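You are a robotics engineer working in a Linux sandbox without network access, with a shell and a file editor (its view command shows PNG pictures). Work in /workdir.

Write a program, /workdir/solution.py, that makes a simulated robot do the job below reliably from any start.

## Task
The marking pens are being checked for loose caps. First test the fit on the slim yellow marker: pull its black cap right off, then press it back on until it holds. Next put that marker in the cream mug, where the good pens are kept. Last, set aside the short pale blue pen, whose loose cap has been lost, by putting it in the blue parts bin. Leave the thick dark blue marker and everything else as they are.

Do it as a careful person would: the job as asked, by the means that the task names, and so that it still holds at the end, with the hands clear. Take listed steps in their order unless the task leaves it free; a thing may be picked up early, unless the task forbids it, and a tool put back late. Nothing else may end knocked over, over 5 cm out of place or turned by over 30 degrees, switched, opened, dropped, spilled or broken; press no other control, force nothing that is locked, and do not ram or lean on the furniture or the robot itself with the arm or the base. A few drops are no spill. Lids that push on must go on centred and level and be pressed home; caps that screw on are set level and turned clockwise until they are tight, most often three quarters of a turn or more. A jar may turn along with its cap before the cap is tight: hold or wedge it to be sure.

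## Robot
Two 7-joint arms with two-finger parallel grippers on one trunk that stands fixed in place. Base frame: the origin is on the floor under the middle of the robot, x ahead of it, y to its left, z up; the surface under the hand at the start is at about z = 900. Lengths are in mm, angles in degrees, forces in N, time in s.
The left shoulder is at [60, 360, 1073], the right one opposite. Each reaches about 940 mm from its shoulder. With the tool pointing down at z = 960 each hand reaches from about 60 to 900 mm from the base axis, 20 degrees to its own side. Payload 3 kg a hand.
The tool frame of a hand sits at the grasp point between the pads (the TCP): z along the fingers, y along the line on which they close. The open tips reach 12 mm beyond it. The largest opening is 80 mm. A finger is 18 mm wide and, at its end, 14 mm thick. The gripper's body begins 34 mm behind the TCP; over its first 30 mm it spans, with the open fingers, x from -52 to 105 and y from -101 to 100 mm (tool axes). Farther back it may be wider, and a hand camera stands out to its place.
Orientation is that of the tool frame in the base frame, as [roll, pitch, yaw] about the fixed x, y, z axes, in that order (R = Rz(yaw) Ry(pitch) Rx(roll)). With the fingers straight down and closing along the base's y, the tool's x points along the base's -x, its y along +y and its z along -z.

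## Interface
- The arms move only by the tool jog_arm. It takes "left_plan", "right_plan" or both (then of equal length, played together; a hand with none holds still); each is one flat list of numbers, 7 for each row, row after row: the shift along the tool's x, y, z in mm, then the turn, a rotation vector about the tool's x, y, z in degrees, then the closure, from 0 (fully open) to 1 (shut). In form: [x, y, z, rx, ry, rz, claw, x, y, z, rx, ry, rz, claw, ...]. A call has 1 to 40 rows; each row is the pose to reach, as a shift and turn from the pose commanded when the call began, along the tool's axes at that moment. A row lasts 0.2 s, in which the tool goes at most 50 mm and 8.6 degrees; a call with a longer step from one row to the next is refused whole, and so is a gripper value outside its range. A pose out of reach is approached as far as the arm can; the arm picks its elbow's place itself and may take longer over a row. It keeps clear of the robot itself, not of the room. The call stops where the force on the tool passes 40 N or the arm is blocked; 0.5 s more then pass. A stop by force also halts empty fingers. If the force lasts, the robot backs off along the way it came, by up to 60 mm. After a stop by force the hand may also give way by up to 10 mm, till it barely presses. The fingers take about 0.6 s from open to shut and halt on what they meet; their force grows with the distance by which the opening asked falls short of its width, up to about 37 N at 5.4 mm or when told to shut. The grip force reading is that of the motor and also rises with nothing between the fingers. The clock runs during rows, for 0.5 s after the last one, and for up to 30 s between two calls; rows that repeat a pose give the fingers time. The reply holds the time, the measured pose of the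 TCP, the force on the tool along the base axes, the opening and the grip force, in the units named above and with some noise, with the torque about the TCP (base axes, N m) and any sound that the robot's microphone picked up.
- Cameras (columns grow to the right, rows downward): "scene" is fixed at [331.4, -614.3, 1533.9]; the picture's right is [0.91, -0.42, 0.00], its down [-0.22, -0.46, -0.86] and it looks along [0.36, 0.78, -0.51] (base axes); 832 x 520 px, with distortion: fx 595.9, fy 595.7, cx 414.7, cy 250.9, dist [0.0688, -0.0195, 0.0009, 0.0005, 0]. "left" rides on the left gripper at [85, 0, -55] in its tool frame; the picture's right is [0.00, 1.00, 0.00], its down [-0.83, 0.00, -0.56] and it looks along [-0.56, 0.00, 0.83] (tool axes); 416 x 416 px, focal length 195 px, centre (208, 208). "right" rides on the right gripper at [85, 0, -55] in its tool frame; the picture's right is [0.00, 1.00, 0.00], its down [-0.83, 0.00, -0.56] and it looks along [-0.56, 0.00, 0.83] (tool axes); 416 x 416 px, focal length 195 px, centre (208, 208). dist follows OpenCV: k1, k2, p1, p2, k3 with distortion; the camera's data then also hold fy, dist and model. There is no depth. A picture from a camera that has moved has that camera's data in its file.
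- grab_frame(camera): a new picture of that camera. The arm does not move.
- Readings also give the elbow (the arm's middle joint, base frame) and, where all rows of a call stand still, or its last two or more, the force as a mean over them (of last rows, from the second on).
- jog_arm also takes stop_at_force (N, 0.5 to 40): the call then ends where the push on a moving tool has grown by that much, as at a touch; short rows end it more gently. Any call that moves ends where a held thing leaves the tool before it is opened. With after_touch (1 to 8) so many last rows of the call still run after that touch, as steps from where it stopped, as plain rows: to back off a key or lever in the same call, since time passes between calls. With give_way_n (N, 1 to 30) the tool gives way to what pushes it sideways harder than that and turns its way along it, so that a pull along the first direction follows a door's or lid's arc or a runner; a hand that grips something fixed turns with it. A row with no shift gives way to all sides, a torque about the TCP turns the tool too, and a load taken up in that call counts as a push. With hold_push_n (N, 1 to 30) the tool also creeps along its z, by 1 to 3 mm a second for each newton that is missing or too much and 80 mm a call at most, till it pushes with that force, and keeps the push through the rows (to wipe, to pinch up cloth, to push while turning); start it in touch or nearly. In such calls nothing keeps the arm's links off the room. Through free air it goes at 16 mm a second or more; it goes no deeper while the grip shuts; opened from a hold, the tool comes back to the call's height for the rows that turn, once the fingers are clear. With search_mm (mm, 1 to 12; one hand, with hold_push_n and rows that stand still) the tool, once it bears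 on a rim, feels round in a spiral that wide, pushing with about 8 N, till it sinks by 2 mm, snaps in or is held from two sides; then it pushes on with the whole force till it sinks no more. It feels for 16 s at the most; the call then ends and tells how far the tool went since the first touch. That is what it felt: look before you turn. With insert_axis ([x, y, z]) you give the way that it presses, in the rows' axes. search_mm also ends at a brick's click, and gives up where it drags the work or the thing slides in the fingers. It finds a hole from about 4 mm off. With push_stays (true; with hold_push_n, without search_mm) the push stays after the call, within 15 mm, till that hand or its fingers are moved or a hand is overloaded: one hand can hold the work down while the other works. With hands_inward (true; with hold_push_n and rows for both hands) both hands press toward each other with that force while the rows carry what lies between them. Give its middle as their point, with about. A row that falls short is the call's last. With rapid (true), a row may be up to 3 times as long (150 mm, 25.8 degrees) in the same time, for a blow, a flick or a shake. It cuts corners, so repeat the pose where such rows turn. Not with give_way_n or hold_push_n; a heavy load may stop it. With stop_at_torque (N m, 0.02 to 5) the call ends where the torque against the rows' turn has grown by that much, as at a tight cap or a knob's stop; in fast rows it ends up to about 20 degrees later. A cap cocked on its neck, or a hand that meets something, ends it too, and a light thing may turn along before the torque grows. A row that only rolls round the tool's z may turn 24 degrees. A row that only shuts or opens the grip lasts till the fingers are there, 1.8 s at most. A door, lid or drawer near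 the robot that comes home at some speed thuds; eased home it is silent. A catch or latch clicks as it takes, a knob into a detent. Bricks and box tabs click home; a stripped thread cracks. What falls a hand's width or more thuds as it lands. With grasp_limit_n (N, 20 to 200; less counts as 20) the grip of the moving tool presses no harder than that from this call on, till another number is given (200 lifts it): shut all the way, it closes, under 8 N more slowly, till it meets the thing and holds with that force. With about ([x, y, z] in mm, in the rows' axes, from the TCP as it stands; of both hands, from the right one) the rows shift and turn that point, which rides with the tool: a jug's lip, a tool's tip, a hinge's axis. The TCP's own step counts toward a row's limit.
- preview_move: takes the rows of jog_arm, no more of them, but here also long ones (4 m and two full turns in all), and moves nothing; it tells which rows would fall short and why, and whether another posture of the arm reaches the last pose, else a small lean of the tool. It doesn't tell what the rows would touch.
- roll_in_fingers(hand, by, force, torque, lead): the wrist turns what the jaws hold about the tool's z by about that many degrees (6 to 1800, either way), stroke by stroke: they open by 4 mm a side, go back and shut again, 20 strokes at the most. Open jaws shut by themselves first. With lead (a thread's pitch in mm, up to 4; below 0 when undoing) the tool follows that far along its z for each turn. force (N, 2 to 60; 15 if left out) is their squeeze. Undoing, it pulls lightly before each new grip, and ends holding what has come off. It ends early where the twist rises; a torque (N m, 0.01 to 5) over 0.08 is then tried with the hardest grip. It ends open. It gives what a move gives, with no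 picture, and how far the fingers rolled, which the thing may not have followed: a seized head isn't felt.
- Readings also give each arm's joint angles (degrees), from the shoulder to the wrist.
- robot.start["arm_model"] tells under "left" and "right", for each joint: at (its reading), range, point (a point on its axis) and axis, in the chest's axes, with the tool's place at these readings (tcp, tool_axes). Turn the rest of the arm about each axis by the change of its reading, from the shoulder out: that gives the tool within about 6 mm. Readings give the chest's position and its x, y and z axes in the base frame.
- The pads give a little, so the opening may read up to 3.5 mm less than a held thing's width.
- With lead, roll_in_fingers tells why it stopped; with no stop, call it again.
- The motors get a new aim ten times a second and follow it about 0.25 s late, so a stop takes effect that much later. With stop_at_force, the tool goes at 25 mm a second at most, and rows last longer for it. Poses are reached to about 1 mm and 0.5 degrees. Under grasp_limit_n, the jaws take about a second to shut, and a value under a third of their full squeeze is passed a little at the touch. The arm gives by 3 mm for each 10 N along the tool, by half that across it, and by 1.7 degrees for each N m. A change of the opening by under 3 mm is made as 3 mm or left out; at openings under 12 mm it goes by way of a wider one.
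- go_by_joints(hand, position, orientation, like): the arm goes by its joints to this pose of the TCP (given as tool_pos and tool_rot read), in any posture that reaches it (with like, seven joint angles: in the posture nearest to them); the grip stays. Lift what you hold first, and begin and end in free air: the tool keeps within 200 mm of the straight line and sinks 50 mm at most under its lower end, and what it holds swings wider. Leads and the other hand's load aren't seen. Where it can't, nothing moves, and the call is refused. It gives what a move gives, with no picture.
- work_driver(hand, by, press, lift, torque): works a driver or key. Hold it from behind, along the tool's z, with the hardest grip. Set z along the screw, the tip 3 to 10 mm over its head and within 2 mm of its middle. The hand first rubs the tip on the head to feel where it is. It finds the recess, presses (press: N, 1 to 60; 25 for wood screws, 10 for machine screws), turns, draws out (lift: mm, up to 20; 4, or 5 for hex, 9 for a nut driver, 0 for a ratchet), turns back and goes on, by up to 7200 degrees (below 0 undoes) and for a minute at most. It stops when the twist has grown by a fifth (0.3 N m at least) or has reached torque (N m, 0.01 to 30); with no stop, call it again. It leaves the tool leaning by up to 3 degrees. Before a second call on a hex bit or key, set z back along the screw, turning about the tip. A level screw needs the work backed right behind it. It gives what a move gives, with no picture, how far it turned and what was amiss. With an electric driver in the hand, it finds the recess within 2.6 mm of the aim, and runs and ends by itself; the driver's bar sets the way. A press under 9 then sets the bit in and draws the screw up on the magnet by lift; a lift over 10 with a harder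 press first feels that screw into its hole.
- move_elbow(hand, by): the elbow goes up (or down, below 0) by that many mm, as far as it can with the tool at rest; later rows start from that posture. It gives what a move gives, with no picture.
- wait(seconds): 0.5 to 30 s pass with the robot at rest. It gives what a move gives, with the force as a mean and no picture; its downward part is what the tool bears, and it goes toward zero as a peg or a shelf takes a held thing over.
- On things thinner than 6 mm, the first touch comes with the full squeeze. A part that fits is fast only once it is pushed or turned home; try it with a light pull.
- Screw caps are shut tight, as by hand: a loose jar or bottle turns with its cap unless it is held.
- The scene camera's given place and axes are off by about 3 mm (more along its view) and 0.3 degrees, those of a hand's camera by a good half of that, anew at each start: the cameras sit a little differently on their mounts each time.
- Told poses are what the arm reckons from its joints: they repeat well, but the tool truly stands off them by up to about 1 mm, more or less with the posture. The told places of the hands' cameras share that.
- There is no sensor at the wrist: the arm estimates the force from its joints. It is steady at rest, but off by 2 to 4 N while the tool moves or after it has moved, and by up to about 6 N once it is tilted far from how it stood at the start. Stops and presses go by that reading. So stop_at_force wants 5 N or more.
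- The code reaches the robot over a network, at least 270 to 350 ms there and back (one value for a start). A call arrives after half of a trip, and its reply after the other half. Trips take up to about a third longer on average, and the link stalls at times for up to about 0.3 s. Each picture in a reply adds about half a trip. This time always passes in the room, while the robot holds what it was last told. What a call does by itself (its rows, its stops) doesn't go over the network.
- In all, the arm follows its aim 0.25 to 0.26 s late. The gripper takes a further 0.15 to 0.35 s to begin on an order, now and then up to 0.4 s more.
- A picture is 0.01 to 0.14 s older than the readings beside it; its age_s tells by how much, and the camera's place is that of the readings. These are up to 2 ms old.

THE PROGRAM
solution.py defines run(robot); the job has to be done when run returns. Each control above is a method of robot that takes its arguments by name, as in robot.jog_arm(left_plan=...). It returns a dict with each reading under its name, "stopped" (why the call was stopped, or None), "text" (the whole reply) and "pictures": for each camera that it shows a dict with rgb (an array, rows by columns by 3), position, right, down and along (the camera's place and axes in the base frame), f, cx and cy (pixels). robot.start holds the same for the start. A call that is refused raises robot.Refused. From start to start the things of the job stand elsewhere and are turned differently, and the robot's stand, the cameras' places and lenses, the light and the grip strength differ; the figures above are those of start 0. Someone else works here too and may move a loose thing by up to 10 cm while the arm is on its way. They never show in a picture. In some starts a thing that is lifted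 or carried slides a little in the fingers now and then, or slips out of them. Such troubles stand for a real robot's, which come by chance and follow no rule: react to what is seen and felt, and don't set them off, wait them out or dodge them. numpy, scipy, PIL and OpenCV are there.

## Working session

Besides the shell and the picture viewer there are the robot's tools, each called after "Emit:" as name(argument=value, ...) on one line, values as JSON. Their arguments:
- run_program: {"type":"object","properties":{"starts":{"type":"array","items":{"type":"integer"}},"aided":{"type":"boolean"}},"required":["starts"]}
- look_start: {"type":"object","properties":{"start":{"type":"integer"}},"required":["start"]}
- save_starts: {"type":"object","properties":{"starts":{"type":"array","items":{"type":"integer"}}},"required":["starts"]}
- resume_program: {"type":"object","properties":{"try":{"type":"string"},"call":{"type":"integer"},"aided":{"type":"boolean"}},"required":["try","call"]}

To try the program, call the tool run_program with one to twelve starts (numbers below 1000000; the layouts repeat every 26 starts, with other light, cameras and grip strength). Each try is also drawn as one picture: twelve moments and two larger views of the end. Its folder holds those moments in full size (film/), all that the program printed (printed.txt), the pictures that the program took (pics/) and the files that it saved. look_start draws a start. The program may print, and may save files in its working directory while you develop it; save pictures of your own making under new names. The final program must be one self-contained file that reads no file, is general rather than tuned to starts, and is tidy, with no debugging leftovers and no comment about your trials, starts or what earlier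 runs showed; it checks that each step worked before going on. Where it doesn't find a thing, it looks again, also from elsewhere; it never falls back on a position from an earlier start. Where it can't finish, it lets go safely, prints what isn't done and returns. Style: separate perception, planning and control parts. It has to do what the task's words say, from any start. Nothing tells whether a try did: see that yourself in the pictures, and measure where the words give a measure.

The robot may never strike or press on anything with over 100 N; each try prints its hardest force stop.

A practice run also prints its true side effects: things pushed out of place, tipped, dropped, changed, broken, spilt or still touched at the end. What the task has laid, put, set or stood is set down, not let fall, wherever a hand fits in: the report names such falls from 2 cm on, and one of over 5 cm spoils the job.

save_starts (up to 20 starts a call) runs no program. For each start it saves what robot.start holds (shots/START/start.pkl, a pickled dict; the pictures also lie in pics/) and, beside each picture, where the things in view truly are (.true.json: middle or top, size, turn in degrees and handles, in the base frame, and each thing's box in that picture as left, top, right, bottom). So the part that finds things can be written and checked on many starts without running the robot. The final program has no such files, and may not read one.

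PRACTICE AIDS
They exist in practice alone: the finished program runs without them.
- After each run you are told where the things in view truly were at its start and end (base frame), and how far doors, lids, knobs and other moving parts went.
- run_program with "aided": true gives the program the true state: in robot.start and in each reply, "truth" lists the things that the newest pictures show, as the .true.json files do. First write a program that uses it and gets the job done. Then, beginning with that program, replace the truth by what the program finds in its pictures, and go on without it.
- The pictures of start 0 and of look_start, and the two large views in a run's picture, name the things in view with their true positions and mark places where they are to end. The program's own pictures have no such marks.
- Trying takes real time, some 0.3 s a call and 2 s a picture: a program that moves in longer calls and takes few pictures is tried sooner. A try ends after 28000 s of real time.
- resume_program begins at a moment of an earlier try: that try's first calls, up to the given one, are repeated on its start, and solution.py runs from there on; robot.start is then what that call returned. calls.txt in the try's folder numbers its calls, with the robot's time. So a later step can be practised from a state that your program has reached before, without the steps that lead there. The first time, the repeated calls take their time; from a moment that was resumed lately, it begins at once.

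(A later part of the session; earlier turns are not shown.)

```bash
cd /workdir; cat src/2_plan*
```

```text
# ======================================================================================
# Planning
# ======================================================================================

GRASP_Z, LAST_LOOK_Z = 913.0, 955.0
LOOK_Z, TRAVEL_Z, HIGH_Z = 1042.0, 1060.0, 1125.0
MAX_STRETCH = 713.0
YAW_MIDDLE, YAW_PLAY = {"left": -52.0, "right": 52.0}, 147.0
ALLOWED_FALL = 49.0

# `direct` tells whether the pen can go straight on to the other hand from this grasp.
Grasp = namedtuple("Grasp", "side pose opening direct")
# `overlap` is how much of the pen's tail lies between the left fingers; `made_for` is the bin's place.
BinPlan = namedtuple("BinPlan", "entry overlap made_for")
CAP_OVERLAP, LOOSE_CAP_OVERLAP, TAIL_OVERLAPS = 27.0, 18.0, (25.0, 18.0, 11.0)


def leaned(lean):
    return Rotation.from_rotvec([lean[1], -lean[0], 0.0], degrees=True).as_matrix()


def pointing_down(position, yaw, lean=(0.0, 0.0)):
    """Fingers down with the camera facing `yaw`, then leaned to point toward the vector `lean`."""
    return Pose(np.array(position, float), leaned(lean) @ turn("z", yaw) @ turn("y", 180))


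def outward(side, position):
    return bearing(position - SHOULDER[side])


def coordinates(side, pose):
    """Position, yaw and lean of a pose, the yaw unwrapped about the middle of the wrist's travel."""
    fingers = pose.rotation[:, 2]
    lean = np.degrees(np.arccos(np.clip(-fingers[2], -1, 1))) * heading(bearing(fingers))[:2]
    middle = outward(side, pose.position) + YAW_MIDDLE[side]
    yaw = middle + wrap(bearing(-(leaned(lean).T @ pose.rotation)[:, 0]) - middle)
    return np.r_[pose.position, yaw, lean]


def path_between(side, start, goal, steps):
    """Poses along the straight line, which turn the wrist the way that stays within its travel."""
    first, last = coordinates(side, start), coordinates(side, goal)
    return [pointing_down(c[:3], c[3], c[4:]) for c in np.linspace(first, last, steps + 1)[1:]]


def steps_between(side, start, goal, stride):
    change = coordinates(side, goal) - coordinates(side, start)
    swing = np.hypot(change[3], np.linalg.norm(change[4:])) * 1.2
    return int(max(np.linalg.norm(change[:3]) / stride, swing / 7.5)) + 1


def stretch(side, positions, fingers):
    """Distance from the shoulder to the wrist, for tool positions and one finger direction."""
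    flange = positions - 207.0 * fingers - SHOULDER[side]
    along = flange @ fingers
    return np.hypot(along, np.sqrt(np.maximum((flange ** 2).sum(axis=-1) - along ** 2, 0)) - 88.0)


def wrist_turn(side, pose):
    return abs(coordinates(side, pose)[3] - outward(side, pose.position) - YAW_MIDDLE[side])


def reachable(side, pose):
    return stretch(side, pose.position, pose.rotation[:, 2]) < MAX_STRETCH \
        and wrist_turn(side, pose) < YAW_PLAY


def within_reach(side, pose):
    """The pose, drawn toward the shoulder as far as the arm's length demands."""
    while stretch(side, pose.position, pose.rotation[:, 2]) > MAX_STRETCH:
        pose = Pose(pose.position - 5.0 * heading(outward(side, pose.position)), pose.rotation)
    return pose


# ---- waiting and looking ----

PARKED = {"left": pointing_down([480, 300, 1260], 0), "right": pointing_down([440, -210, 1320], 0)}
PARKED_WIDE = {"left": pointing_down([420, 490, 1260], 0), "right": pointing_down([400, -420, 1320], 0)}
LOOKOUTS = [
    {"left": pointing_down([520, 250, 1220], 0, (8, 0)),
     "right": pointing_down([520, -160, 1220], 0, (8, 0))},
    {"left": PARKED["left"], "right": pointing_down([560, -20, 1080], 0)},
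    {"left": pointing_down([560, 160, 1080], 0), "right": PARKED["right"]},
    {"left": pointing_down([660, 270, 1160], -20), "right": pointing_down([660, -180, 1160], 20)},
    {"left": pointing_down([430, 230, 1160], 0, (-10, 0)),
     "right": pointing_down([430, -140, 1160], 0, (-10, 0))}]


def parking_pose(side, others):
    """Where a hand waits; farther out if one of the other hand's poses is on its side."""
    near = any(np.linalg.norm((pose.position - PARKED[side].position)[:2]) < 215.0 for pose in others)
    return (PARKED_WIDE if near else PARKED)[side]


# ---- clearance ----

def box_surface(low, high, spacing):
    ticks = [np.linspace(a, b, int((b - a) / spacing) + 2) for a, b in zip(low, high)]
    grid = np.stack(np.meshgrid(*ticks), axis=-1).reshape(-1, 3)
    return grid[((grid == low) | (grid == high)).any(axis=1)]


def tube_surface(radius, z0, z1, spacing):
    return np.vstack([circle(radius, z, int(2 * np.pi * radius / spacing) + 2)
                      for z in np.linspace(z0, z1, int((z1 - z0) / spacing) + 2)])


def hand_surface(opening, spacing):
    """Points on the hand, drawn out backward so that they also cover its way in."""
    finger, back = opening / 2 + 14.0, -170.0
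    boxes = [(-10, 10, finger, FINGERTIP, -34), (-11, 11, finger + 12, -18, -34),
             (-20, 20, 101, -34, back), (-53, -20, 17, -43, back), (20, 70, 6, -66, back),
             (70, 97, 13, -45, back), (97, 107, 13, -53, back)]
    return np.vstack([box_surface((x0, -half, rear), (x1, half, front), spacing)
                      for x0, x1, half, front, rear in boxes] + [tube_surface(45, back, -100, spacing)])


class Ground:
    """Heights of the bench, the mug and the bin, the last two widened by a margin."""

    CORNER, SIZE = np.array([0, -900]), (1400, 1800)

    def __init__(self, mug, parts_bin, margin):
        self.height = np.full(self.SIZE, BENCH_Z, np.float32)
        length, width = BIN_HALF_LENGTH, BIN_HALF_WIDTH
        blocks = [(parts_bin, -length, length, -width, width, BIN_FLOOR_Z),
                  (parts_bin, -length, 4 - length, -width, width, BIN_LIP_Z),
                  (mug, 0, 77, -7, 7, MUG_RIM_Z - 10),
                  (parts_bin, length - 15, length, -width, width, BIN_RIM_Z - 10),
                  (parts_bin, length - 4, length, -width, width, BIN_RIM_Z)]
        for y0, y1, inner in ((width - 4, width, width - 15), (4 - width, -width, 15 - width)):
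            blocks += [(parts_bin, -length, length, y0, y1, BIN_RIM_Z),
                       (parts_bin, -length, 4 - length, inner, y1, BIN_RIM_Z)]
        for vessel, x0, x1, y0, y1, top in blocks:
            self._raise(placed(corners((x0, y0, 0), (x1, y1, 0)), vessel), top, margin)
        self._raise(placed(circle(MUG_RADIUS, 0), mug), MUG_RIM_Z, margin)

    def _raise(self, outline, top, margin):
        widened = (outline[:, None] + circle(margin, 0, 12)).reshape(-1, 3)
        cells = np.round(widened[:, :2] - self.CORNER).astype(np.int32)[:, ::-1]
        layer = cv2.fillConvexPoly(np.zeros_like(self.height), cv2.convexHull(cells.copy()), top)
        np.maximum(self.height, layer, out=self.height)

    def lowest(self, places, rotation, points):
        """The height to which a tool with these surface points can sink at each place."""
        offsets = points @ rotation.T
        offsets = offsets[offsets[:, 2] < BIN_RIM_Z - BENCH_Z]
        starts = np.round(np.atleast_2d(places)[:, :2] - self.CORNER).astype(int) @ [self.SIZE[1], 1]
        shifts = np.round(offsets[:, :2]).astype(int) @ [self.SIZE[1], 1]
        heights = self.height.take(starts[:, None] + shifts, mode="clip")
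        return (heights - offsets[:, 2].astype(np.float32)).max(axis=1)

    def clears(self, pose, points):
        return self.lowest(pose.position, pose.rotation, points)[0] <= pose.position[2]


# ---- picking up and handing over ----

def plan_grasp(kind, pen, mug, parts_bin, sides):
    """The plainest grasp from above that an arm reaches and that keeps off the mug and the bin.

    Beside an obstacle the hand comes down off the pen's axis or askew with its fingers wider;
    they draw the pen in as they shut."""
    grounds = {margin: Ground(mug, parts_bin, margin) for margin in (12.0, 6.0)}
    options = []
    for side, flip, slide, offset, skew, margin in product(
            sides, (1, -1), (0, -8, 8, -16, 16, -28, 28),
            (0, -6, 6, -12, 12, -18, 18, -23, 23), (0, -15, 15, -30, 30), grounds):
        station, plain = kind.grip + slide, slide == offset == skew == 0
        if plain or -kind.barrel / 2 + 8 < station < kind.barrel / 2 + 8:
            close_enough = plain or (kind is not CAP and abs(slide) <= 8 and abs(skew) <= 15)
            direct = side == "right" and flip == 1 and close_enough
            cost = 200 * (not direct) + abs(slide) + abs(offset) + abs(skew) + 40 * (margin < 10)
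            options.append((cost, side, flip, station, offset, skew, margin, direct))
    for _, side, flip, station, offset, skew, margin, direct in sorted(options):
        yaw = bearing(pen.axis * flip * kind.end) + skew
        place = pen.centre + station * pen.axis + offset * heading(yaw + 90)
        pose = pointing_down([place[0], place[1], GRASP_Z], yaw)
        opening = min(2 * (kind.radius + abs(offset)) + 18 + 0.4 * abs(skew), 80.0)
        if reachable(side, pose) and reachable(side, pose.at_height(LOOK_Z)) \
                and grounds[margin].clears(pose, hand_surface(opening, 8.0)):
            return Grasp(side, pose, opening, direct)
    return None


def plan_nudges(kind, pen, mug, parts_bin, sides, free_spot):
    """Strokes of the shut hand that tip over a standing pen or push out one that is hemmed in.

    Yields the side, start and end of each, those that lead toward the free spot first."""
    ground, surface = Ground(mug, parts_bin, 8.0), hand_surface(0.0, 8.0)
    middle = pen.centre if is_standing(pen) else pen.centre + kind.head / 2 * pen.axis
    for course in sorted(range(0, 360, 20), key=lambda angle: heading(angle) @ (middle - free_spot)):
        extent = abs(pen.axis @ heading(course)) * (kind.barrel + kind.head) / 2 + kind.radius
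        stroke = [middle + distance * heading(course) for distance in (-extent - 28.0, 22.0 - extent)]
        yaws = sorted(range(0, 360, 20), key=lambda yaw: abs(wrap(yaw - course)))
        for tilt, yaw, side in product((0.0, 35.0), yaws, sides):
            height = BENCH_Z + (0.83 * kind.barrel if is_standing(pen) else 3.0 + 0.17 * tilt)
            start, end = (pointing_down([x, y, height], yaw, -tilt * heading(yaw)[:2]).advanced(-FINGERTIP)
                          for x, y, _ in stroke)
            if all(reachable(side, pose) and reachable(side, pose.at_height(TRAVEL_Z))
                   and ground.clears(pose, surface) for pose in (start, *path_between(side, start, end, 3))):
                yield side, start, end
                break


def plan_look(pen, grasp, mug, parts_bin, sides, ahead):
    """A hand and its pose from which the pen is in clear sight, over the grasp if that will do."""
    ground = Ground(mug, parts_bin, 15.0)
    options = [(side, pointing_down(pen.centre, yaw)) for side in sides for yaw in range(0, 360, 30)]
    options.sort(key=lambda option: wrist_turn(*option))
    if grasp:
        options.insert(0, (grasp.side, grasp.pose))
    options = [(side, within_reach(side, pose.shifted([-ahead, 0.0, 0.0]).at_height(LOOK_Z + 3)))
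               for side, pose in options if wrist_turn(side, pose) < YAW_PLAY]

    def hindrance(option):
        sight = np.linspace(pen.centre, option[1].to_base(CAMERA_MOUNT), 40)
        too_far = np.linalg.norm(sight[-1] - sight[0]) > 260.0
        return (ground.lowest(sight, np.eye(3), np.zeros((1, 3))) > sight[:, 2]).sum() + 40 * too_far
    return min(options, key=hindrance)


def mouth_look_pose(side, cap):
    """A pose from which the hand's camera looks slantwise into the end that would be the cap's mouth."""
    place = (cap.centre - 130.0 * cap.axis) * [1, 1, 0] + LOOK_Z * UP
    yaws = bearing(cap.axis) + np.array([90, -90])
    poses = [pointing_down(place + 50.0 * heading(yaw), yaw) for yaw in yaws]
    return within_reach(side, min(poses, key=partial(wrist_turn, side)))


def giving_pose(station):
    """The right hand, leaned so that the pen's free end points up and to the left."""
    return pointing_down([station[0], station[1], 1045.0], 90.0, (0.0, 45.0))


def handover_station(marker):
    """A place beside the marker's own, where both arms reach well and the bench below is free."""
    return np.array([np.clip(marker.centre[0] - 50, 540, 660), np.clip(marker.centre[1] - 10, -60, 60), 0.0])


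def taking_pose(giver, end, overlap):
    """The left hand in line with the pen, its fingertips `overlap` past the end (in the giver's frame)."""
    facing = np.array([[0.0, 0.0, 1.0], [0.0, -1.0, 0.0], [1.0, 0.0, 0.0]])
    return Pose(giver.to_base(end), giver.rotation @ facing).advanced(overlap - FINGERTIP)


def plan_relay(kind, pen, grasp, spot):
    """Where to lay the pen again so that the right hand can take it for the handover."""
    yaw = bearing(-grasp.pose.rotation[:, 0]) - bearing(pen.axis * kind.end)
    poses = [pointing_down([spot[0], spot[1], GRASP_Z], yaw + wanted) for wanted in (40, 120)]
    return min(poses, key=lambda pose: wrist_turn(grasp.side, pose))


def laying_pose(side, spot):
    """The right hand upright, or the left, which holds things by an end, leaned so that they lie down."""
    lean = -38.0 * heading(-150.0)[:2] if side == "left" else (0.0, 0.0)
    return pointing_down([spot[0], spot[1], GRASP_Z], -150.0 if side == "left" else 30.0, lean)


# ---- putting down ----

def plan_mug_entry(mug, parts_bin):
    """The left hand upright over the mug's rim, turned so that it keeps clear of the bin."""
    surface = hand_surface(26.0, 8.0)
    surface = surface[surface[:, 2] < -30]
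    poses = [pointing_down([mug.centre[0], mug.centre[1], MUG_RIM_Z - 12], yaw)
             for yaw in sorted(range(-150, 61, 15), key=lambda yaw: abs(yaw + 40))]
    for margin in (25.0, 12.0, 5.0):
        ground = Ground(mug, parts_bin, margin)
        for pose in poses:
            if reachable("left", pose) and ground.clears(pose, surface):
                return pose
    return None


def bin_look_pose(parts_bin, back=170.0):
    yaw = outward("left", parts_bin.centre)
    place = parts_bin.centre - back * heading(yaw) + 330.0 * UP
    return within_reach("left", pointing_down(place, yaw, 8.0 * heading(yaw)[:2]))


def bin_check_pose(parts_bin):
    """The left hand turned round, so that its camera looks down into the bin from beyond the wrist."""
    away = outward("left", parts_bin.centre)
    place = parts_bin.centre - 60.0 * heading(away) + 240.0 * UP
    return within_reach("left", pointing_down(place, away - 175.0, 28.0 * heading(away)[:2]))


def fall_height(pose, overlap):
    """How far the middle of the pale pen is above the height at which it rests in the bin."""
    middle = pose.advanced(FINGERTIP - overlap + FLUX_LENGTH / 2)
    return float(middle.position[2] - BIN_FLOOR_Z - FLUX_PEN.radius)


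def deepest_bin_pose(ground, parts_bin, overlap):
    """The reachable pose of the left hand that brings the pen, held by its tail, lowest in the bin."""
    nib = FINGERTIP - overlap + FLUX_LENGTH
    away = outward("left", parts_bin.centre)

    def surface(spacing):
        return np.vstack([hand_surface(32.0, spacing), tube_surface(11, 0, nib - FLUX_PEN.head, spacing),
                          tube_surface(4, nib - FLUX_PEN.head, nib, spacing)])

    def rate(places, yaw, lean, points):
        rotation = pointing_down(parts_bin.centre, yaw, lean).rotation
        fingers = rotation[:, 2]
        tcp = np.c_[places, ground.lowest(places, rotation, points)]
        landing = (tcp + nib * fingers - parts_bin.centre) @ turn("z", parts_bin.yaw)
        outside = np.maximum(np.abs(landing[:, :2]) - [BIN_HALF_LENGTH - 15, BIN_HALF_WIDTH - 12], 0)
        longest = np.maximum(stretch("left", tcp, fingers), stretch("left", tcp - 130 * fingers, fingers))
        penalty = 3 * np.maximum(longest - MAX_STRETCH, 0) + 10 * outside.sum(axis=1) \
            + 3 * max(abs(yaw - away - YAW_MIDDLE["left"]) - YAW_PLAY + 7, 0) \
            + 0.35 * max(np.linalg.norm(lean) - 40, 0)
        return -(tcp[:, 2] + (nib - FLUX_LENGTH / 2) * fingers[2] + penalty), tcp

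    grid = np.array(list(product(range(-112, 113, 8), range(-64, 65, 8), [0])))
    places, coarse, fine, seeds = placed(grid, parts_bin)[:, :2], surface(10.0), surface(4.0), []
    for yaw, tilt, veer in product(np.arange(-190, 86, 12.5) + away, (8, 18, 28, 38, 48), (-30, 0, 30)):
        lean = tilt * heading(away + veer)[:2]
        scores, _ = rate(places, yaw, lean, coarse)
        seeds.append((scores.max(), *places[scores.argmax()], yaw, *lean))

    def score(c):
        return rate(c[None, :2], c[2], c[3:], fine)[0][0]
    best, _ = max((climb(score, seed[1:], [4, 4, 6, 5, 5], 4) for seed in sorted(seeds)[-24:]),
                  key=lambda fit: fit[1])
    return pointing_down(rate(best[None, :2], best[2], best[3:], fine)[1][0], best[2], best[3:])


def plan_bin_entry(mug, parts_bin, overlaps):
    """The firmest hold and the most room round the hand that still bring the pen well down."""
    for overlap, margin in product(overlaps, (11.0, 6.0)):
        entry = deepest_bin_pose(Ground(mug, parts_bin, margin), parts_bin, overlap)
        if fall_height(entry, overlap) < 36.0:
            break
    return BinPlan(entry, overlap, parts_bin)


def above_bin(entry, overlap):
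    """The entry pose, drawn back along the fingers until the nib is above the bin's rim."""
    rise = BIN_RIM_Z + 15.0 - entry.advanced(FINGERTIP - overlap + FLUX_LENGTH).position[2]
    return within_reach("left", entry.advanced(rise / entry.rotation[2, 2]))


def route_past_mug(start, goal, mug):
    """Poses of the left hand that lead to the goal without carrying the pen over the mug."""
    first, last = (pose.advanced(40.0).position * [1, 1, 0] for pose in (start, goal))
    course, centre = last - first, mug.centre * [1, 1, 0]
    share = float(np.clip((centre - first) @ course / max(course @ course, 1.0), 0.0, 1.0))
    miss = first + share * course - centre
    if not 0.1 < share < 0.95 or np.linalg.norm(miss) > 90.0:
        return [goal]
    via = path_between("left", start, goal, 20)[int(20 * share) - 1]
    detour = 100.0 * heading(bearing(course) - 90) - miss
    return [within_reach("left", Pose(via.position + detour, via.rotation)), goal]
```

```bash
cd /workdir; sed -n 1,330p src/3_control.py
```

```text
# ======================================================================================
# Control
# ======================================================================================

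SIDES, OTHER = ("left", "right"), {"left": "right", "right": "left"}
FULL_OPENING = 80.0
STILL = (0.0,) * 6


class Setback(Exception):
    """A step has not worked, but may when it is begun afresh."""


class Impasse(Exception):
    """The job cannot go on."""


class Rig:
    """The arms and cameras, with their newest readings."""

    def __init__(self, robot):
        self.robot, self.readings = robot, robot.start
        self.closure = {side: float(self.opening(side) < 30.0) for side in SIDES}
        self.sounds = ""
        self.calibration, self.first_views = {}, []
        for camera, picture in robot.start["pictures"].items():
            view = View(picture, self.hand(camera))
            error = find_mount_error(view) if camera in SIDES else np.zeros(3)
            self.calibration[camera] = (view.gains, error)
            self.first_views.append(View(picture, self.hand(camera), view.gains, error))

    def pose(self, side):
        rotation = Rotation.from_euler("xyz", self.readings[f"{side}_tool_rot"], degrees=True)
        return Pose(np.array(self.readings[f"{side}_tool_pos"], float), rotation.as_matrix())

    def opening(self, side):
        return float(self.readings[f"{side}_grip_width"])

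    def force(self, side):
        return np.array(self.readings[f"{side}_contact_force"], float)

    def hand(self, camera):
        return Hand(self.pose(camera), self.opening(camera)) if camera in SIDES else None

    def holds(self, side):
        return self.closure[side] == 1.0 and 9.0 < self.opening(side) < 30.0

    def check_hold(self, kind, *sides):
        for side in sides:
            if not self.holds(side):
                raise Setback(f"the {kind.name} has slipped out of the {side} hand")

    def look(self, camera):
        picture = self.robot.grab_frame(camera=camera)["pictures"][camera]
        return View(picture, self.hand(camera), *self.calibration.get(camera, ()))

    def jog(self, rows, **options):
        """Play rows of shift and turn for one or both hands; True if the call was stopped."""
        plans = {f"{side}_plan": [float(value) for row in plan for value in (*row, self.closure[side])]
                 for side, plan in rows.items()}
        try:
            self.readings = self.robot.jog_arm(**plans, **options)
        except self.robot.Refused as refusal:
            raise Setback(f"a move was refused ({refusal})") from refusal
        self.sounds += " ".join(line for line in self.readings["text"].splitlines() if "heard" in line)
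        return bool(self.readings["stopped"])

    def rows_to(self, side, poses):
        start = self.pose(side)
        return [(*start.to_tool(pose.position),
                 *Rotation.from_matrix(start.rotation.T @ pose.rotation).as_rotvec(degrees=True))
                for pose in poses]

    def move(self, stride=35.0, **goals):
        """Move one or both hands through free air, and check that they arrive."""
        steps = max(steps_between(side, self.pose(side), goal, stride) for side, goal in goals.items())
        paths = {side: path_between(side, self.pose(side), goal, steps) for side, goal in goals.items()}
        for first in range(0, steps, 22):
            if self.jog({side: self.rows_to(side, path[first:first + 22]) for side, path in paths.items()}):
                raise Setback(f"a move was stopped ({self.readings['stopped']})")
        for side, goal in goals.items():
            miss = np.array(self.rows_to(side, [goal])[0])
            if np.linalg.norm(miss[:3]) > 8.0 or np.linalg.norm(miss[3:]) > 5.0:
                raise Setback(f"the {side} hand did not reach its place")

    def creep(self, side, goal, limit=6.0):
        """Move slowly toward the goal; True if the hand has met something, felt twice in one place."""
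        for _ in range(4):
            start = self.pose(side)
            steps = min(steps_between(side, start, goal, 5.0), 40)
            if not self.jog({side: self.rows_to(side, path_between(side, start, goal, steps))},
                            stop_at_force=limit):
                return False
            if np.linalg.norm(self.pose(side).position - start.position) < 3.0:
                break
        return True

    def slide(self, side, distance, stride=4.0, **options):
        """Shift the hand's aim along its fingers, whatever load it bears."""
        steps = min(int(abs(distance) / stride) + 1, 40)
        shifts = np.linspace(0.0, distance, steps + 1)[1:]
        return self.jog({side: [(0, 0, shift, 0, 0, 0) for shift in shifts]}, **options)

    def grip(self, side, opening=0.0):
        self.closure[side] = 1.0 - min(opening / FULL_OPENING, 1.0)
        self.jog({side: [STILL] * 3})

    def park(self, side, *coming):
        """Take a hand up and out of the other's way, which is to go to the `coming` poses."""
        goal = parking_pose(side, [self.pose(OTHER[side]), *coming])
        if np.linalg.norm(self.pose(side).position - goal.position) < 10.0:
            return
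        self.rise(side, HIGH_Z)
        angles = Rotation.from_matrix(goal.rotation).as_euler("xyz", degrees=True)
        try:
            self.readings = self.robot.go_by_joints(
                hand=side, position=goal.position.tolist(), orientation=angles.tolist(),
                like=self.robot.start[f"{side}_joint angles"])
        except self.robot.Refused:
            self.move(**{side: goal})

    def withdraw(self, side):
        """Draw a hand back along its fingers from whatever it is at, and park it."""
        if self.pose(side).position[2] < HIGH_Z - 5.0:
            self.move(**{side: within_reach(side, self.pose(side).advanced(-60.0))})
        self.park(side)

    def rise(self, side, z):
        if self.pose(side).position[2] < z - 5.0:
            self.move(**{side: within_reach(side, self.pose(side).at_height(z))})


class CapFit:
    """Moves of the cap in the left hand against the barrel in the right."""

    STIFFNESS = 1.05  # N per mm between the two hands when both hold the marker
    CLEAR_OF_NIB = 42.0

    def __init__(self, rig, seat):
        """`seat` is the left hand's pose at which the cap is home."""
        self.rig, self.giver, self.first_seat = rig, rig.pose("right"), seat
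        self.unloaded = rig.force("right")

    def seat(self):
        giver = self.rig.pose("right")
        return Pose(giver.to_base(self.giver.to_tool(self.first_seat.position)),
                    giver.rotation @ self.giver.rotation.T @ self.first_seat.rotation)

    def gap(self):
        return float(-self.seat().to_tool(self.rig.pose("left").position)[2])

    def shift(self):
        """How far the left hand is off the seat, in the right hand's frame."""
        return (self.rig.pose("left").position - self.seat().position) @ self.rig.pose("right").rotation

    def push(self):
        return float((self.rig.force("right") - self.unloaded) @ self.first_seat.rotation[:, 2])

    def pull_off(self):
        self.rig.slide("left", -60.0)
        self.rig.check_hold(MARKER, *SIDES)
        if self.gap() < 50.0:
            raise Setback("the cap did not come off")

    def find_neck(self, offset):
        """Bring the cap lightly over the nib, feeling round where it catches."""
        rig = self.rig
        if self.gap() < self.CLEAR_OF_NIB:
            rig.slide("left", self.gap() - self.CLEAR_OF_NIB, 8.0)
            rig.move(right=self.giver, left=self.first_seat.advanced(-self.CLEAR_OF_NIB))
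        rig.move(left=self.seat().shifted([offset, 0.0, -self.CLEAR_OF_NIB]))
        rig.slide("left", self.CLEAR_OF_NIB + 20.0, 3.0, stop_at_force=6.0)
        first_touch = self.gap()
        for _ in range(3):
            rig.check_hold(MARKER, *SIDES)
            before = self.gap()
            if before > 3.0:
                rig.jog({"left": [STILL] * 3}, hold_push_n=8.0, search_mm=5.0)
            if before - self.gap() < 2.0 or first_touch - self.gap() > 12.0:
                return

    def load(self, force, tolerance):
        for _ in range(3):
            if abs(force - self.push()) > tolerance and self.gap() > -20.0:
                self.rig.slide("left", (force - self.push()) / self.STIFFNESS, 3.0)
                self.rig.check_hold(MARKER, *SIDES)

    def press(self, force):
        """Press with this force, let the load off again and tug; True if the cap holds."""
        rig = self.rig
        self.load(force, 3.0)
        self.load(0.0, 1.5)
        if "snap" not in rig.sounds and abs(self.gap()) > 1.0:
            return False
        before = self.push()
        rig.slide("left", -4.5)
        resisted = before - self.push() > 2.5
        rig.slide("left", 4.5)
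        return resisted

    def is_round_neck(self):
        """Whether the cap meets the neck when it is nudged to either side."""
        rig, across, pushes = self.rig, self.first_seat.rotation[:, 0], []
        for nudge in (3.5, -7.0, 3.5):
            rig.jog({"left": [(nudge, 0, 0, 0, 0, 0)] * 2})
            pushes.append(rig.force("right") @ across)
        return min(pushes[0] - pushes[2], pushes[2] - pushes[1]) > 1.5

    def press_home(self):
        """Refit the cap, allowing for it or the barrel having slid in the pads."""
        rig = self.rig
        for offset in (0.0, 4.0, -4.0, 10.0, -10.0):
            rig.sounds = ""
            self.find_neck(offset)
            if self.press(15.0):
                return
            if self.is_round_neck():  # but askew: let it settle and take it afresh
                rig.grip("left", 2 * MARKER.radius + 8.0)
                rig.grip("left")
                if self.press(18.0) or self.press(25.0):
                    return
        rig.slide("left", self.gap() - 60.0, 8.0)
        raise Setback("the cap did not go back on")


# ======================================================================================
# The job
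# ======================================================================================

class Job:
    """The steps of the task, and what is known of the things on the bench."""

    def __init__(self, rig):
        self.rig = rig
        self.mug = self.bin = self.station = self.bin_plan = None
        self.bin_views = []
        self.sightings = {MARKER: [], CAP: [], FLUX_PEN: []}
        self.cap_overlap = CAP_OVERLAP
        self.cap_in_doubt = self.cap_tested = self.pen_carried = False

    # ---- looking ----

    def look_around(self):
        """Fresh views of the bench from one lookout after another."""
        for side in SIDES:
            self.rig.park(side)
        for lookout in (PARKED, *LOOKOUTS):
            self.rig.move(**lookout)
            yield [self.rig.look(camera) for camera in ("scene", *SIDES)]

    def search(self, find, name, views=()):
        found = find(views) if views else None
        rounds = self.look_around()
        while not found:
            views = next(rounds, None)
            if views is None:
                raise Impasse(f"the {name} is nowhere to be seen")
            found = find(views)
        return found

    def locate(self, kind, misses, views):
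        return locate_pen([without_vessels(view, self.mug, self.bin) for view in views], kind, misses)

    def survey(self):
        views = self.rig.first_views
        self.mug = self.search(find_mug, "mug", views)
        self.bin = self.search(find_bin, "bin", views)
        self.sightings[MARKER] = self.search(partial(self.locate, MARKER, ()), MARKER.name, views)
        self.sightings[FLUX_PEN] = self.locate(FLUX_PEN, (), views)
        self.station = handover_station(self.sightings[MARKER][0])
        self.rig.move(left=self.mug_entry().at_height(HIGH_Z))
        self.look_at_mug()

    def is_surveyed(self):
        return self.station is not None

    def mug_entry(self):
        entry = plan_mug_entry(self.mug, self.bin)
        if entry is None:
            raise Setback("the hand has no room over the mug")
        return entry

    def look_at_mug(self):
        """Update the mug's place from the left hand's camera; returns the view."""
        view = self.rig.look("left")
        centre, quality = fit_mug([view], self.mug.centre)
        if quality > 0.35:
            self.mug = Vessel(centre, self.mug.yaw)
        else:
            self.mug = self.search(find_mug, "mug", [view, self.rig.look("scene")])
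        return view

    def look_at_bin(self):
        """Update the bin's place from the left hand's camera; returns the view."""
        view = self.rig.look("left")
        seen = follow_bin([view, self.rig.look("scene")], self.bin)
        if seen is None or displacement(self.bin, seen) > 18.0:
            self.bin_views = []
        if seen is None:
            raise Setback("the bin is not where it was")
        self.bin_views.append(view)
        self.bin, _ = fit_bin(self.bin_views, (*seen.centre[:2], seen.yaw), (3.0, 1.5))
        return view

    # ---- picking up ----

    def free_sides(self):
        return [side for side in ("right", "left") if not self.rig.holds(side)]

    def grasp_for(self, kind, pen):
        return None if is_standing(pen) else plan_grasp(kind, pen, self.mug, self.bin, self.free_sides())

    def look_from(self, side, pose):
        rig = self.rig
        rig.park(OTHER[side], pose)
        rig.rise(side, LOOK_Z)
        rig.move(**{side: pose})
        return rig.look(side)

    def orient_cap(self, side, cap):
        """Look into both ends of the cap to tell which of them is its mouth."""
        return max((cap, Pen(cap.centre, -cap.axis)), key=lambda option: mouth_area(
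            self.look_from(side, mouth_look_pose(side, option)), option))

    def measure(self, kind):
        """Find the pen and measure it from close by; returns it, its grasp and the view."""
        misses = []
        for ahead in (25.0, 0.0, 45.0) * 6:
```

```bash
cd /workdir; sed -n 331,630p src/3_control.py
```

```text
            if not self.sightings[kind]:
                self.sightings[kind] = self.search(partial(self.locate, kind, misses), kind.name)
            guess = self.sightings[kind].pop(0)
            planned = self.grasp_for(kind, guess)
            side, pose = plan_look(guess, planned, self.mug, self.bin, self.free_sides(), ahead)
            view = without_vessels(self.look_from(side, pose), self.mug, self.bin)
            found = find_pens_close_by(view, kind)
            if not found:
                misses.append(guess.centre)
                continue
            pen, self.sightings[kind] = found[0], found[:1]
            if not is_same_place(kind, pen, guess):
                continue
            if kind is CAP and self.grasp_for(kind, pen):
                pen = self.orient_cap(side, pen)
            grasp = self.grasp_for(kind, pen)
            if grasp is None:
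                self.nudge(kind, pen)
                self.sightings[kind] = []
            elif kind is CAP or (planned and planned.side == grasp.side):
                return pen, grasp, view
        raise Impasse(f"the {kind.name} is not where a hand can get at it")

    def nudge(self, kind, pen):
        rig = self.rig
        strokes = plan_nudges(kind, pen, self.mug, self.bin, self.free_sides(), self.station)
        for side, start, end in islice(strokes, 4):
            rig.park(OTHER[side], start)
            rig.grip(side)
            rig.move(**{side: start.at_height(TRAVEL_Z)})
            blocked = rig.creep(side, start, 8.0)
            if not blocked:
                rig.creep(side, end, 8.0)
            rig.rise(side, TRAVEL_Z)
            if not blocked:
                return

    def try_grasp(self, kind, pen, grasp):
        """Come down over the pen, check that it still lies there, grip it and lift it."""
        rig, side = self.rig, grasp.side
        rig.park(OTHER[side], grasp.pose)
        rig.grip(side, grasp.opening)
        rig.move(**{side: grasp.pose.at_height(LOOK_Z)})
        blocked = rig.creep(side, grasp.pose.at_height(LAST_LOOK_Z), 8.0)
        if not blocked and still_lies_there(rig.look(side), kind, pen):
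            blocked = rig.creep(side, grasp.pose, 8.0) and rig.pose(side).position[2] > GRASP_Z + 22.0
            if not blocked:
                rig.grip(side)
                if abs(rig.opening(side) - 2 * kind.radius) > 4.5:
                    rig.grip(side, grasp.opening)
        rig.rise(side, LOOK_Z)
        if blocked:
            raise Setback(f"the hand met something on its way down to the {kind.name}")
        return rig.holds(side)

    def set_down(self, side, pose):
        rig = self.rig
        rig.rise(side, TRAVEL_Z)
        rig.park(OTHER[side], pose)
        rig.move(**{side: pose.at_height(HIGH_Z)})
        rig.creep(side, pose, 8.0)
        rig.grip(side, 45.0)
        rig.rise(side, TRAVEL_Z)

    def pick_up(self, kind):
        """End with the pen crosswise in the right hand; returns the grasp and the pen as it lay."""
        for _ in range(10):
            pen, grasp, _ = self.measure(kind)
            if not self.try_grasp(kind, pen, grasp):
                continue
            if grasp.direct:
                self.sightings[kind] = []
                return grasp, pen
            spot = bare_spot([self.rig.look(camera) for camera in ("scene", OTHER[grasp.side])],
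                             self.mug, self.station)
            relay = plan_relay(kind, pen, grasp, spot)
            self.set_down(grasp.side, relay)
            shifted = relay.rotation @ grasp.pose.rotation.T
            self.sightings[kind] = [Pen(relay.to_base(grasp.pose.to_tool(pen.centre)), shifted @ pen.axis)]
        raise Impasse(f"the {kind.name} could not be picked up")

    # ---- from hand to hand ----

    def present(self, kind):
        """Pick the pen up and hold it out to the left hand; returns its free end in the right's frame."""
        grasp, pen = self.pick_up(kind)
        giver = giving_pose(self.station)
        end = grasp.pose.to_tool(pen.centre + kind.end * pen.axis) * [1, 0, 1]
        self.rig.move(right=giver, left=taking_pose(giver, end, -110.0))
        self.rig.check_hold(kind, "right")
        return end

    def take_end(self, kind, end, overlap):
        """Find the pen's free end by touch and grip it with the left hand; returns the end as felt."""
        rig = self.rig

        def left_at(depth):
            return taking_pose(rig.pose("right"), end, depth)
        rig.grip("left")
        rig.move(left=left_at(-22.0))
        if not rig.creep("left", left_at(18.0), 5.0):
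            rig.check_hold(kind, "right")
            raise Setback(f"the end of the {kind.name} is not where it should be")
        tips = rig.pose("right").to_tool(rig.pose("left").to_base([0, 0, FINGERTIP]))
        end = np.array([tips[0], end[1], end[2]])
        rig.move(left=left_at(-8.0))
        rig.grip("left", 2 * kind.radius + 24.0)
        if rig.creep("left", left_at(overlap), 8.0):
            raise Setback(f"the left hand could not get round the {kind.name}")
        rig.grip("left")
        rig.check_hold(kind, *SIDES)
        return end

    def let_left_have(self, kind):
        rig = self.rig
        rig.grip("right", 2 * kind.radius + 24.0)
        rig.move(right=rig.pose("right").advanced(-60.0))
        rig.move(right=rig.pose("right").advanced(-90.0), left=rig.pose("left").at_height(HIGH_Z))
        rig.park("right")
        rig.check_hold(kind, "left")

    # ---- putting down ----

    def stand_in_mug(self):
        rig = self.rig
        protrusion = FINGERTIP - CAP_OVERLAP + MARKER_LENGTH
        for _ in range(5):
            aim, entry = self.mug, self.mug_entry()
            rig.move(left=entry.at_height(HIGH_Z))
            rig.check_hold(MARKER, "left")
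            self.look_at_mug()
            if displacement(aim, self.mug) > 10.0:
                continue
            entry = self.mug_entry()
            rig.move(left=entry.at_height(MUG_RIM_Z + protrusion + 12.0))
            rig.creep("left", entry.at_height(MUG_FLOOR_Z + protrusion - 8.0), 5.0)
            if rig.pose("left").position[2] < MUG_FLOOR_Z + protrusion + 20.0:
                rig.grip("left", 27.0)
                rig.rise("left", HIGH_Z)
                return
            rig.rise("left", HIGH_Z)
        raise Setback("the marker did not go into the mug")

    def update_bin_plan(self, overlaps):
        """Plan afresh if the bin is not where the plan had it; True if so."""
        if self.bin_plan and displacement(self.bin_plan.made_for, self.bin) < 9.0:
            return False
        self.bin_plan = plan_bin_entry(self.mug, self.bin, overlaps)
        return True

    def lower_into_bin(self):
        rig, overlap = self.rig, self.bin_plan.overlap
        for _ in range(5):
            for pose in route_past_mug(rig.pose("left"), above_bin(self.bin_plan.entry, overlap), self.mug):
                rig.move(left=pose)
            rig.check_hold(FLUX_PEN, "left")
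            self.look_at_bin()
            if self.update_bin_plan([overlap]):
                continue
            entry, _, made_for = self.bin_plan
            entry = Pose(entry.position + self.bin.centre - made_for.centre, entry.rotation)
            rig.creep("left", entry.advanced(9.0 if fall_height(entry, overlap) > 40.0 else 4.0), 5.0)
            low_enough = fall_height(rig.pose("left"), overlap) < ALLOWED_FALL
            if low_enough:
                rig.grip("left", 32.0)
            rig.move(left=above_bin(entry, overlap), stride=20.0)
            if low_enough:
                return
            self.bin_plan, self.bin_views = None, []
            self.look_at_bin()
            self.update_bin_plan([overlap])
        raise Setback("the pen could not be brought low enough in the bin")

    # ---- the two halves of the task ----

    def regain_cap(self):
        """After a setback in the test, get the cap into the left hand if it has come off."""
        if self.rig.holds("left"):
            return
        marker, _, view = self.measure(MARKER)
        if is_uncapped(view, marker):
            self.take_end(CAP, self.present(CAP), LOOSE_CAP_OVERLAP)
            self.cap_overlap = LOOSE_CAP_OVERLAP
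            self.let_left_have(CAP)

    def test_cap(self, end, cap_is_off):
        """Pull the cap off, unless it is off already, and press it on; ends with it in the left hand."""
        rig = self.rig
        self.cap_in_doubt = True
        if cap_is_off:
            fit = CapFit(rig, taking_pose(rig.pose("right"), end, self.cap_overlap))
        else:
            end, self.cap_overlap = self.take_end(MARKER, end, CAP_OVERLAP), CAP_OVERLAP
            fit = CapFit(rig, rig.pose("left"))
            fit.pull_off()
        fit.press_home()
        self.cap_in_doubt, self.cap_tested = False, True
        slid = fit.shift() * [1, 0, 1]
        if cap_is_off or np.linalg.norm(slid) > 3.0:
            rig.grip("left", 40.0)
            rig.slide("left", -CAP_OVERLAP - 25.0, 20.0)
            self.take_end(MARKER, end + slid / 2, CAP_OVERLAP)

    def deal_with_marker(self):
        if self.cap_in_doubt:
            self.regain_cap()
        cap_is_off = self.rig.holds("left")
        end = self.present(MARKER)
        if self.cap_tested:
            self.take_end(MARKER, end, CAP_OVERLAP)
        else:
            self.test_cap(end, cap_is_off)
        self.let_left_have(MARKER)
        self.stand_in_mug()

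    def marker_is_done(self):
        if not self.cap_tested:
            return False
        self.rig.move(left=self.mug_entry().at_height(HIGH_Z))
        return marker_in_mug(self.look_at_mug(), self.mug)

    def deal_with_pen(self):
        if not self.bin_views:
            self.rig.move(left=bin_look_pose(self.bin))
            self.look_at_bin()
        self.update_bin_plan(TAIL_OVERLAPS)
        self.take_end(FLUX_PEN, self.present(FLUX_PEN), self.bin_plan.overlap)
        self.let_left_have(FLUX_PEN)
        self.pen_carried = True
        self.lower_into_bin()

    def pen_is_done(self):
        if not self.pen_carried:
            return False
        self.rig.move(left=bin_check_pose(self.bin))
        return pen_in_bin(self.look_at_bin(), self.bin)

    # ---- setbacks ----

    def clear_hands(self, keep_cap=False):
        """Take both hands out of the way, see the bench afresh and lay down what they still hold."""
        rig = self.rig
        both_hold = rig.holds("left") and rig.holds("right")
        if both_hold and np.linalg.norm(rig.pose("left").position - rig.pose("right").position) < 85.0:
            rig.grip("left", 45.0)
        first, second = sorted(SIDES, key=rig.holds)
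        with suppress(Setback):  # the second hand may be in its way
            rig.withdraw(first)
        rig.withdraw(second)
        rig.withdraw(first)
        for side in ("right", "left"):
            if rig.holds(side):
                views = {camera: rig.look(camera) for camera in ("scene", *SIDES)}
                if keep_cap and side == "left" and not both_hold and not barrel_in_hand(views["left"]):
                    continue
                self.set_down(side, laying_pose(side, bare_spot(views.values(), self.mug, self.station)))
                rig.park(side)

    def recover(self):
        self.clear_hands(keep_cap=self.cap_in_doubt)
        views = next(self.look_around())
        self.mug, self.bin = find_mug(views) or self.mug, find_bin(views) or self.bin

    def accomplish(self, step, is_done):
        """Carry out a step until it is seen to be done, beginning afresh after a setback."""
        action = step
        for _ in range(24):
            try:
                action()
                if is_done():
                    return
                action = step
            except Setback as setback:
                print(f"Setback: {setback}.")
                action = self.recover
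        raise Impasse("there were too many setbacks")


def run(robot):
    job = Job(Rig(robot))
    remaining = ["test the marker's cap and put the marker in the mug", "put the pale blue pen in the bin"]
    try:
        job.accomplish(job.survey, job.is_surveyed)
        job.accomplish(job.deal_with_marker, job.marker_is_done)
        remaining.pop(0)
        job.accomplish(job.deal_with_pen, job.pen_is_done)
        remaining.pop(0)
    except (Setback, Impasse) as trouble:
        print(f"Stopping, because {trouble}.")
    for _ in range(3):
        try:
            job.clear_hands()
            break
        except Setback as trouble:
            print(f"Setback while clearing the hands: {trouble}.")
    print("Not done: " + "; ".join(remaining) + "." if remaining else "The job is done.")
```

```bash
cd /workdir; cat dev/sub.py; cat dev/t34.py; cat dev/x9.py; cat dev/wrap.py; cat dev/lg.sh
```

```text
def sub(f,*pairs):
    f='/workdir/'+f
    s=open(f).read()
    for a,b in pairs:
        assert s.count(a)==1,(s.count(a),a)
        s=s.replace(a,b)
    open(f,'w').write(s)
def between(f,a,b,new):
    f='/workdir/'+f
    s=open(f).read();i=s.index(a);j=s.index(b,i) if b else len(s)
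    open(f,'w').write(s[:i]+new+s[j:])
exec(open('/workdir/dev/ld.py').read())
for i,kind,p in [(2,MARKER,(537,92,125)),(3,FLUX_PEN,(684,130,-23))]:
    T=truth(i);c,y=tmug(T);mug=vessel_at(*c[:2],y);c,y=tbin(T);b=vessel_at(*c[:2],y)
    pen=lying_pen(kind,p);st=handover_station(Pen(np.array(T['bullet marker']['centre']),UP));print('mug',mug,'pen',p)
    for s,a,e in plan_nudges(kind,pen,mug,b,['right','left'],st): print(s,coordinates(s,a),round(bearing(e.position-a.position)))
def EXTRA(spy):
    # drop each pen once right beside the mug or the bin
    rng = np.random.default_rng(int(abs(spy.start['left_tool_pos'][0]) * 10))
    pick = Job.pick_up; done = []
    def hooked(self, kind):
        r = pick(self, kind)
        if kind not in done and kind is not CAP:
            done.append(kind); rig = self.rig
            a = bearing(self.station - self.mug.centre) + rng.uniform(-50, 50)
            p = self.mug.centre + 58 * heading(a)
            poses = [pointing_down([p[0], p[1], 975], a + s) for s in (90, -90)]
            pose = within_reach('right', min(poses, key=partial(wrist_turn, 'right')).at_height(1060)).at_height(975)
            rig.park('left', pose); rig.move(right=pose.at_height(1060)); rig.creep('right', pose, 8.0)
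            rig.grip('right', 30); rig.rise('right', 1060); rig.grip('right')
            raise Setback('dropped on purpose')
        return r
    Job.pick_up = hooked


# ---- development logging ----
import pickle, re
_run = run
def _f(a, n=0): return str(np.round(np.asarray(a, float), n).tolist()).replace('.0,', ',').replace('.0]', ']').replace(' ', '')
class _Spy:
    def __init__(s, r):
        s.r, s.start, s.Refused, s.n, s.last, s.calls = r, r.start, r.Refused, 0, r.start, 0
        s.log = open('log.txt', 'w'); s.tag = ''
        pickle.dump(r.start, open('start.pkl', 'wb'))
    def say(s, *a): print(*a, file=s.log, flush=True)
    def go_by_joints(s, **k): return s.jog_arm('go_by_joints', **k)
    def jog_arm(s, name='jog_arm', **k):
        s.calls += 1
        try: l = s.last = getattr(s.r, name)(**k)
        except s.Refused as e: s.say('REFUSED', name, e); raise
        if name != 'jog_arm': s.say(name, k['hand'], _f(l[k['hand']+'_joint angles']))
        ex = [x for x in l['text'].split('\n') if not x.startswith(('left j', 'right j', 'left_', 'right_', 'chest', 'time_s', 'stopped in'))]
        s.say(f"{s.calls} t{l['time_s']:.0f}", *[f"{h[0].upper() if h+'_plan' in k else h[0]}{_f(l[h+'_tool_pos'],1)} F{_f(l[h+'_contact_force'])} w{l[h+'_grip_width']}" for h in SIDES], 'STOP' if l['stopped'] else '', ' '.join(ex)[:160])
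        return l
    def grab_frame(s, camera):
        s.calls += 1
        r = s.r.grab_frame(camera=camera); s.n += 1
        pickle.dump({'pic': r['pictures'][camera], 'truth': r.get('truth'), 'state': {k: v for k, v in s.last.items() if k != 'pictures'}}, open(f'p{s.n:02d}_{camera}.pkl', 'wb'))
        t = ''
        for x in r.get('truth') or []:
            if 'bullet' in x['name'] or 'flux' in x['name']:
                for h in SIDES:
                    p = Pose(np.array(s.last[h+'_tool_pos']), Rotation.from_euler('xyz', s.last[h+'_tool_rot'], degrees=True).as_matrix()).to_tool(x['centre'])
                    if np.linalg.norm(p) < 75 and s.last[h+'_grip_width'] < 26: t += f" {x['name'].split()[-1]}@{h[0]}{_f(p,1)}t{x['tilt']}"
        s.say(f'{s.calls} PIC p{s.n:02d}_{camera}', t)
        return r
    def __getattr__(s, n): return getattr(s.r, n)
def run(robot):
    spy = _Spy(robot)
    def trace(owner, name, show):
        f = owner[name] if isinstance(owner, dict) else getattr(owner, name)
        def g(*a, **k):
            if show is None: spy.say('>', name)
            r = f(*a, **k)
            if show is not None: spy.say('=', name, show(r, a))
            return r
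        owner.__setitem__(name, g) if isinstance(owner, dict) else setattr(owner, name, g)
    G = globals()
    if 'traced' not in G:
        G['traced'] = 1
        for n in ('present', 'take_end', 'measure', 'recover', 'regain_cap', 'try_grasp', 'let_left_have', 'stand_in_mug', 'lower_into_bin', 'clear_hands', 'set_down', 'nudge'): trace(Job, n, None)
        for n in ('pull_off','press_home'): trace(CapFit, n, None)
        for n in ('press','find_neck','is_round_neck'): trace(CapFit, n, lambda r, a: f'{r} gap {a[0].gap():.1f} x {a[0].shift()[2]:.1f}')
        for n in ('marker_in_mug', 'pen_in_bin', 'still_lies_there', 'is_uncapped', 'barrel_in_hand'): trace(G, n, lambda r, a: r)
        for n in ('look_at_mug', 'look_at_bin'): trace(Job, n, lambda r, a: f'mug {_f(a[0].mug.centre[:2],1)} bin {_f([*a[0].bin.centre[:2],a[0].bin.yaw],1)}')
        trace(G, 'plan_bin_entry', lambda r, a: f"{_f(coordinates('left', r.entry))} ov{r.overlap} fall {fall_height(r.entry, r.overlap):.1f}")
        trace(G, 'plan_grasp', lambda r, a: r and f"{r.side} {_f(coordinates(r.side, r.pose)[:4],1)} {r.opening:.0f} {r.direct} pen {_f(a[1].centre[:2],1)}")
        trace(G, 'mouth_area', lambda r, a: f'{r:.2f} axis {bearing(a[1].axis):.0f}')
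        if EXTRA: EXTRA(spy)
    _run(spy)
    print('time', spy.last['time_s'], 'pics', spy.n)
EXTRA = None
#!/bin/bash
# lg.sh run [from-pattern] [to-pattern] : traces only
grep -E "^(>|=)|thud|snap|reach|REFUS" runs/$1/log.txt | sed -E 's/ F\[[^]]*\]//g; s/\.[0-9]+([],])/\1/g; s/^= plan_grasp/pg/; s/= still_lies_there/slt/; s/^[>=] //' | cut -c1-150 | awk -v a="${2:-.}" -v b="${3:-ZZZ}" '$0~a{on=1} on&&$0~b{exit} on{print}' | paste -sd'|'
```

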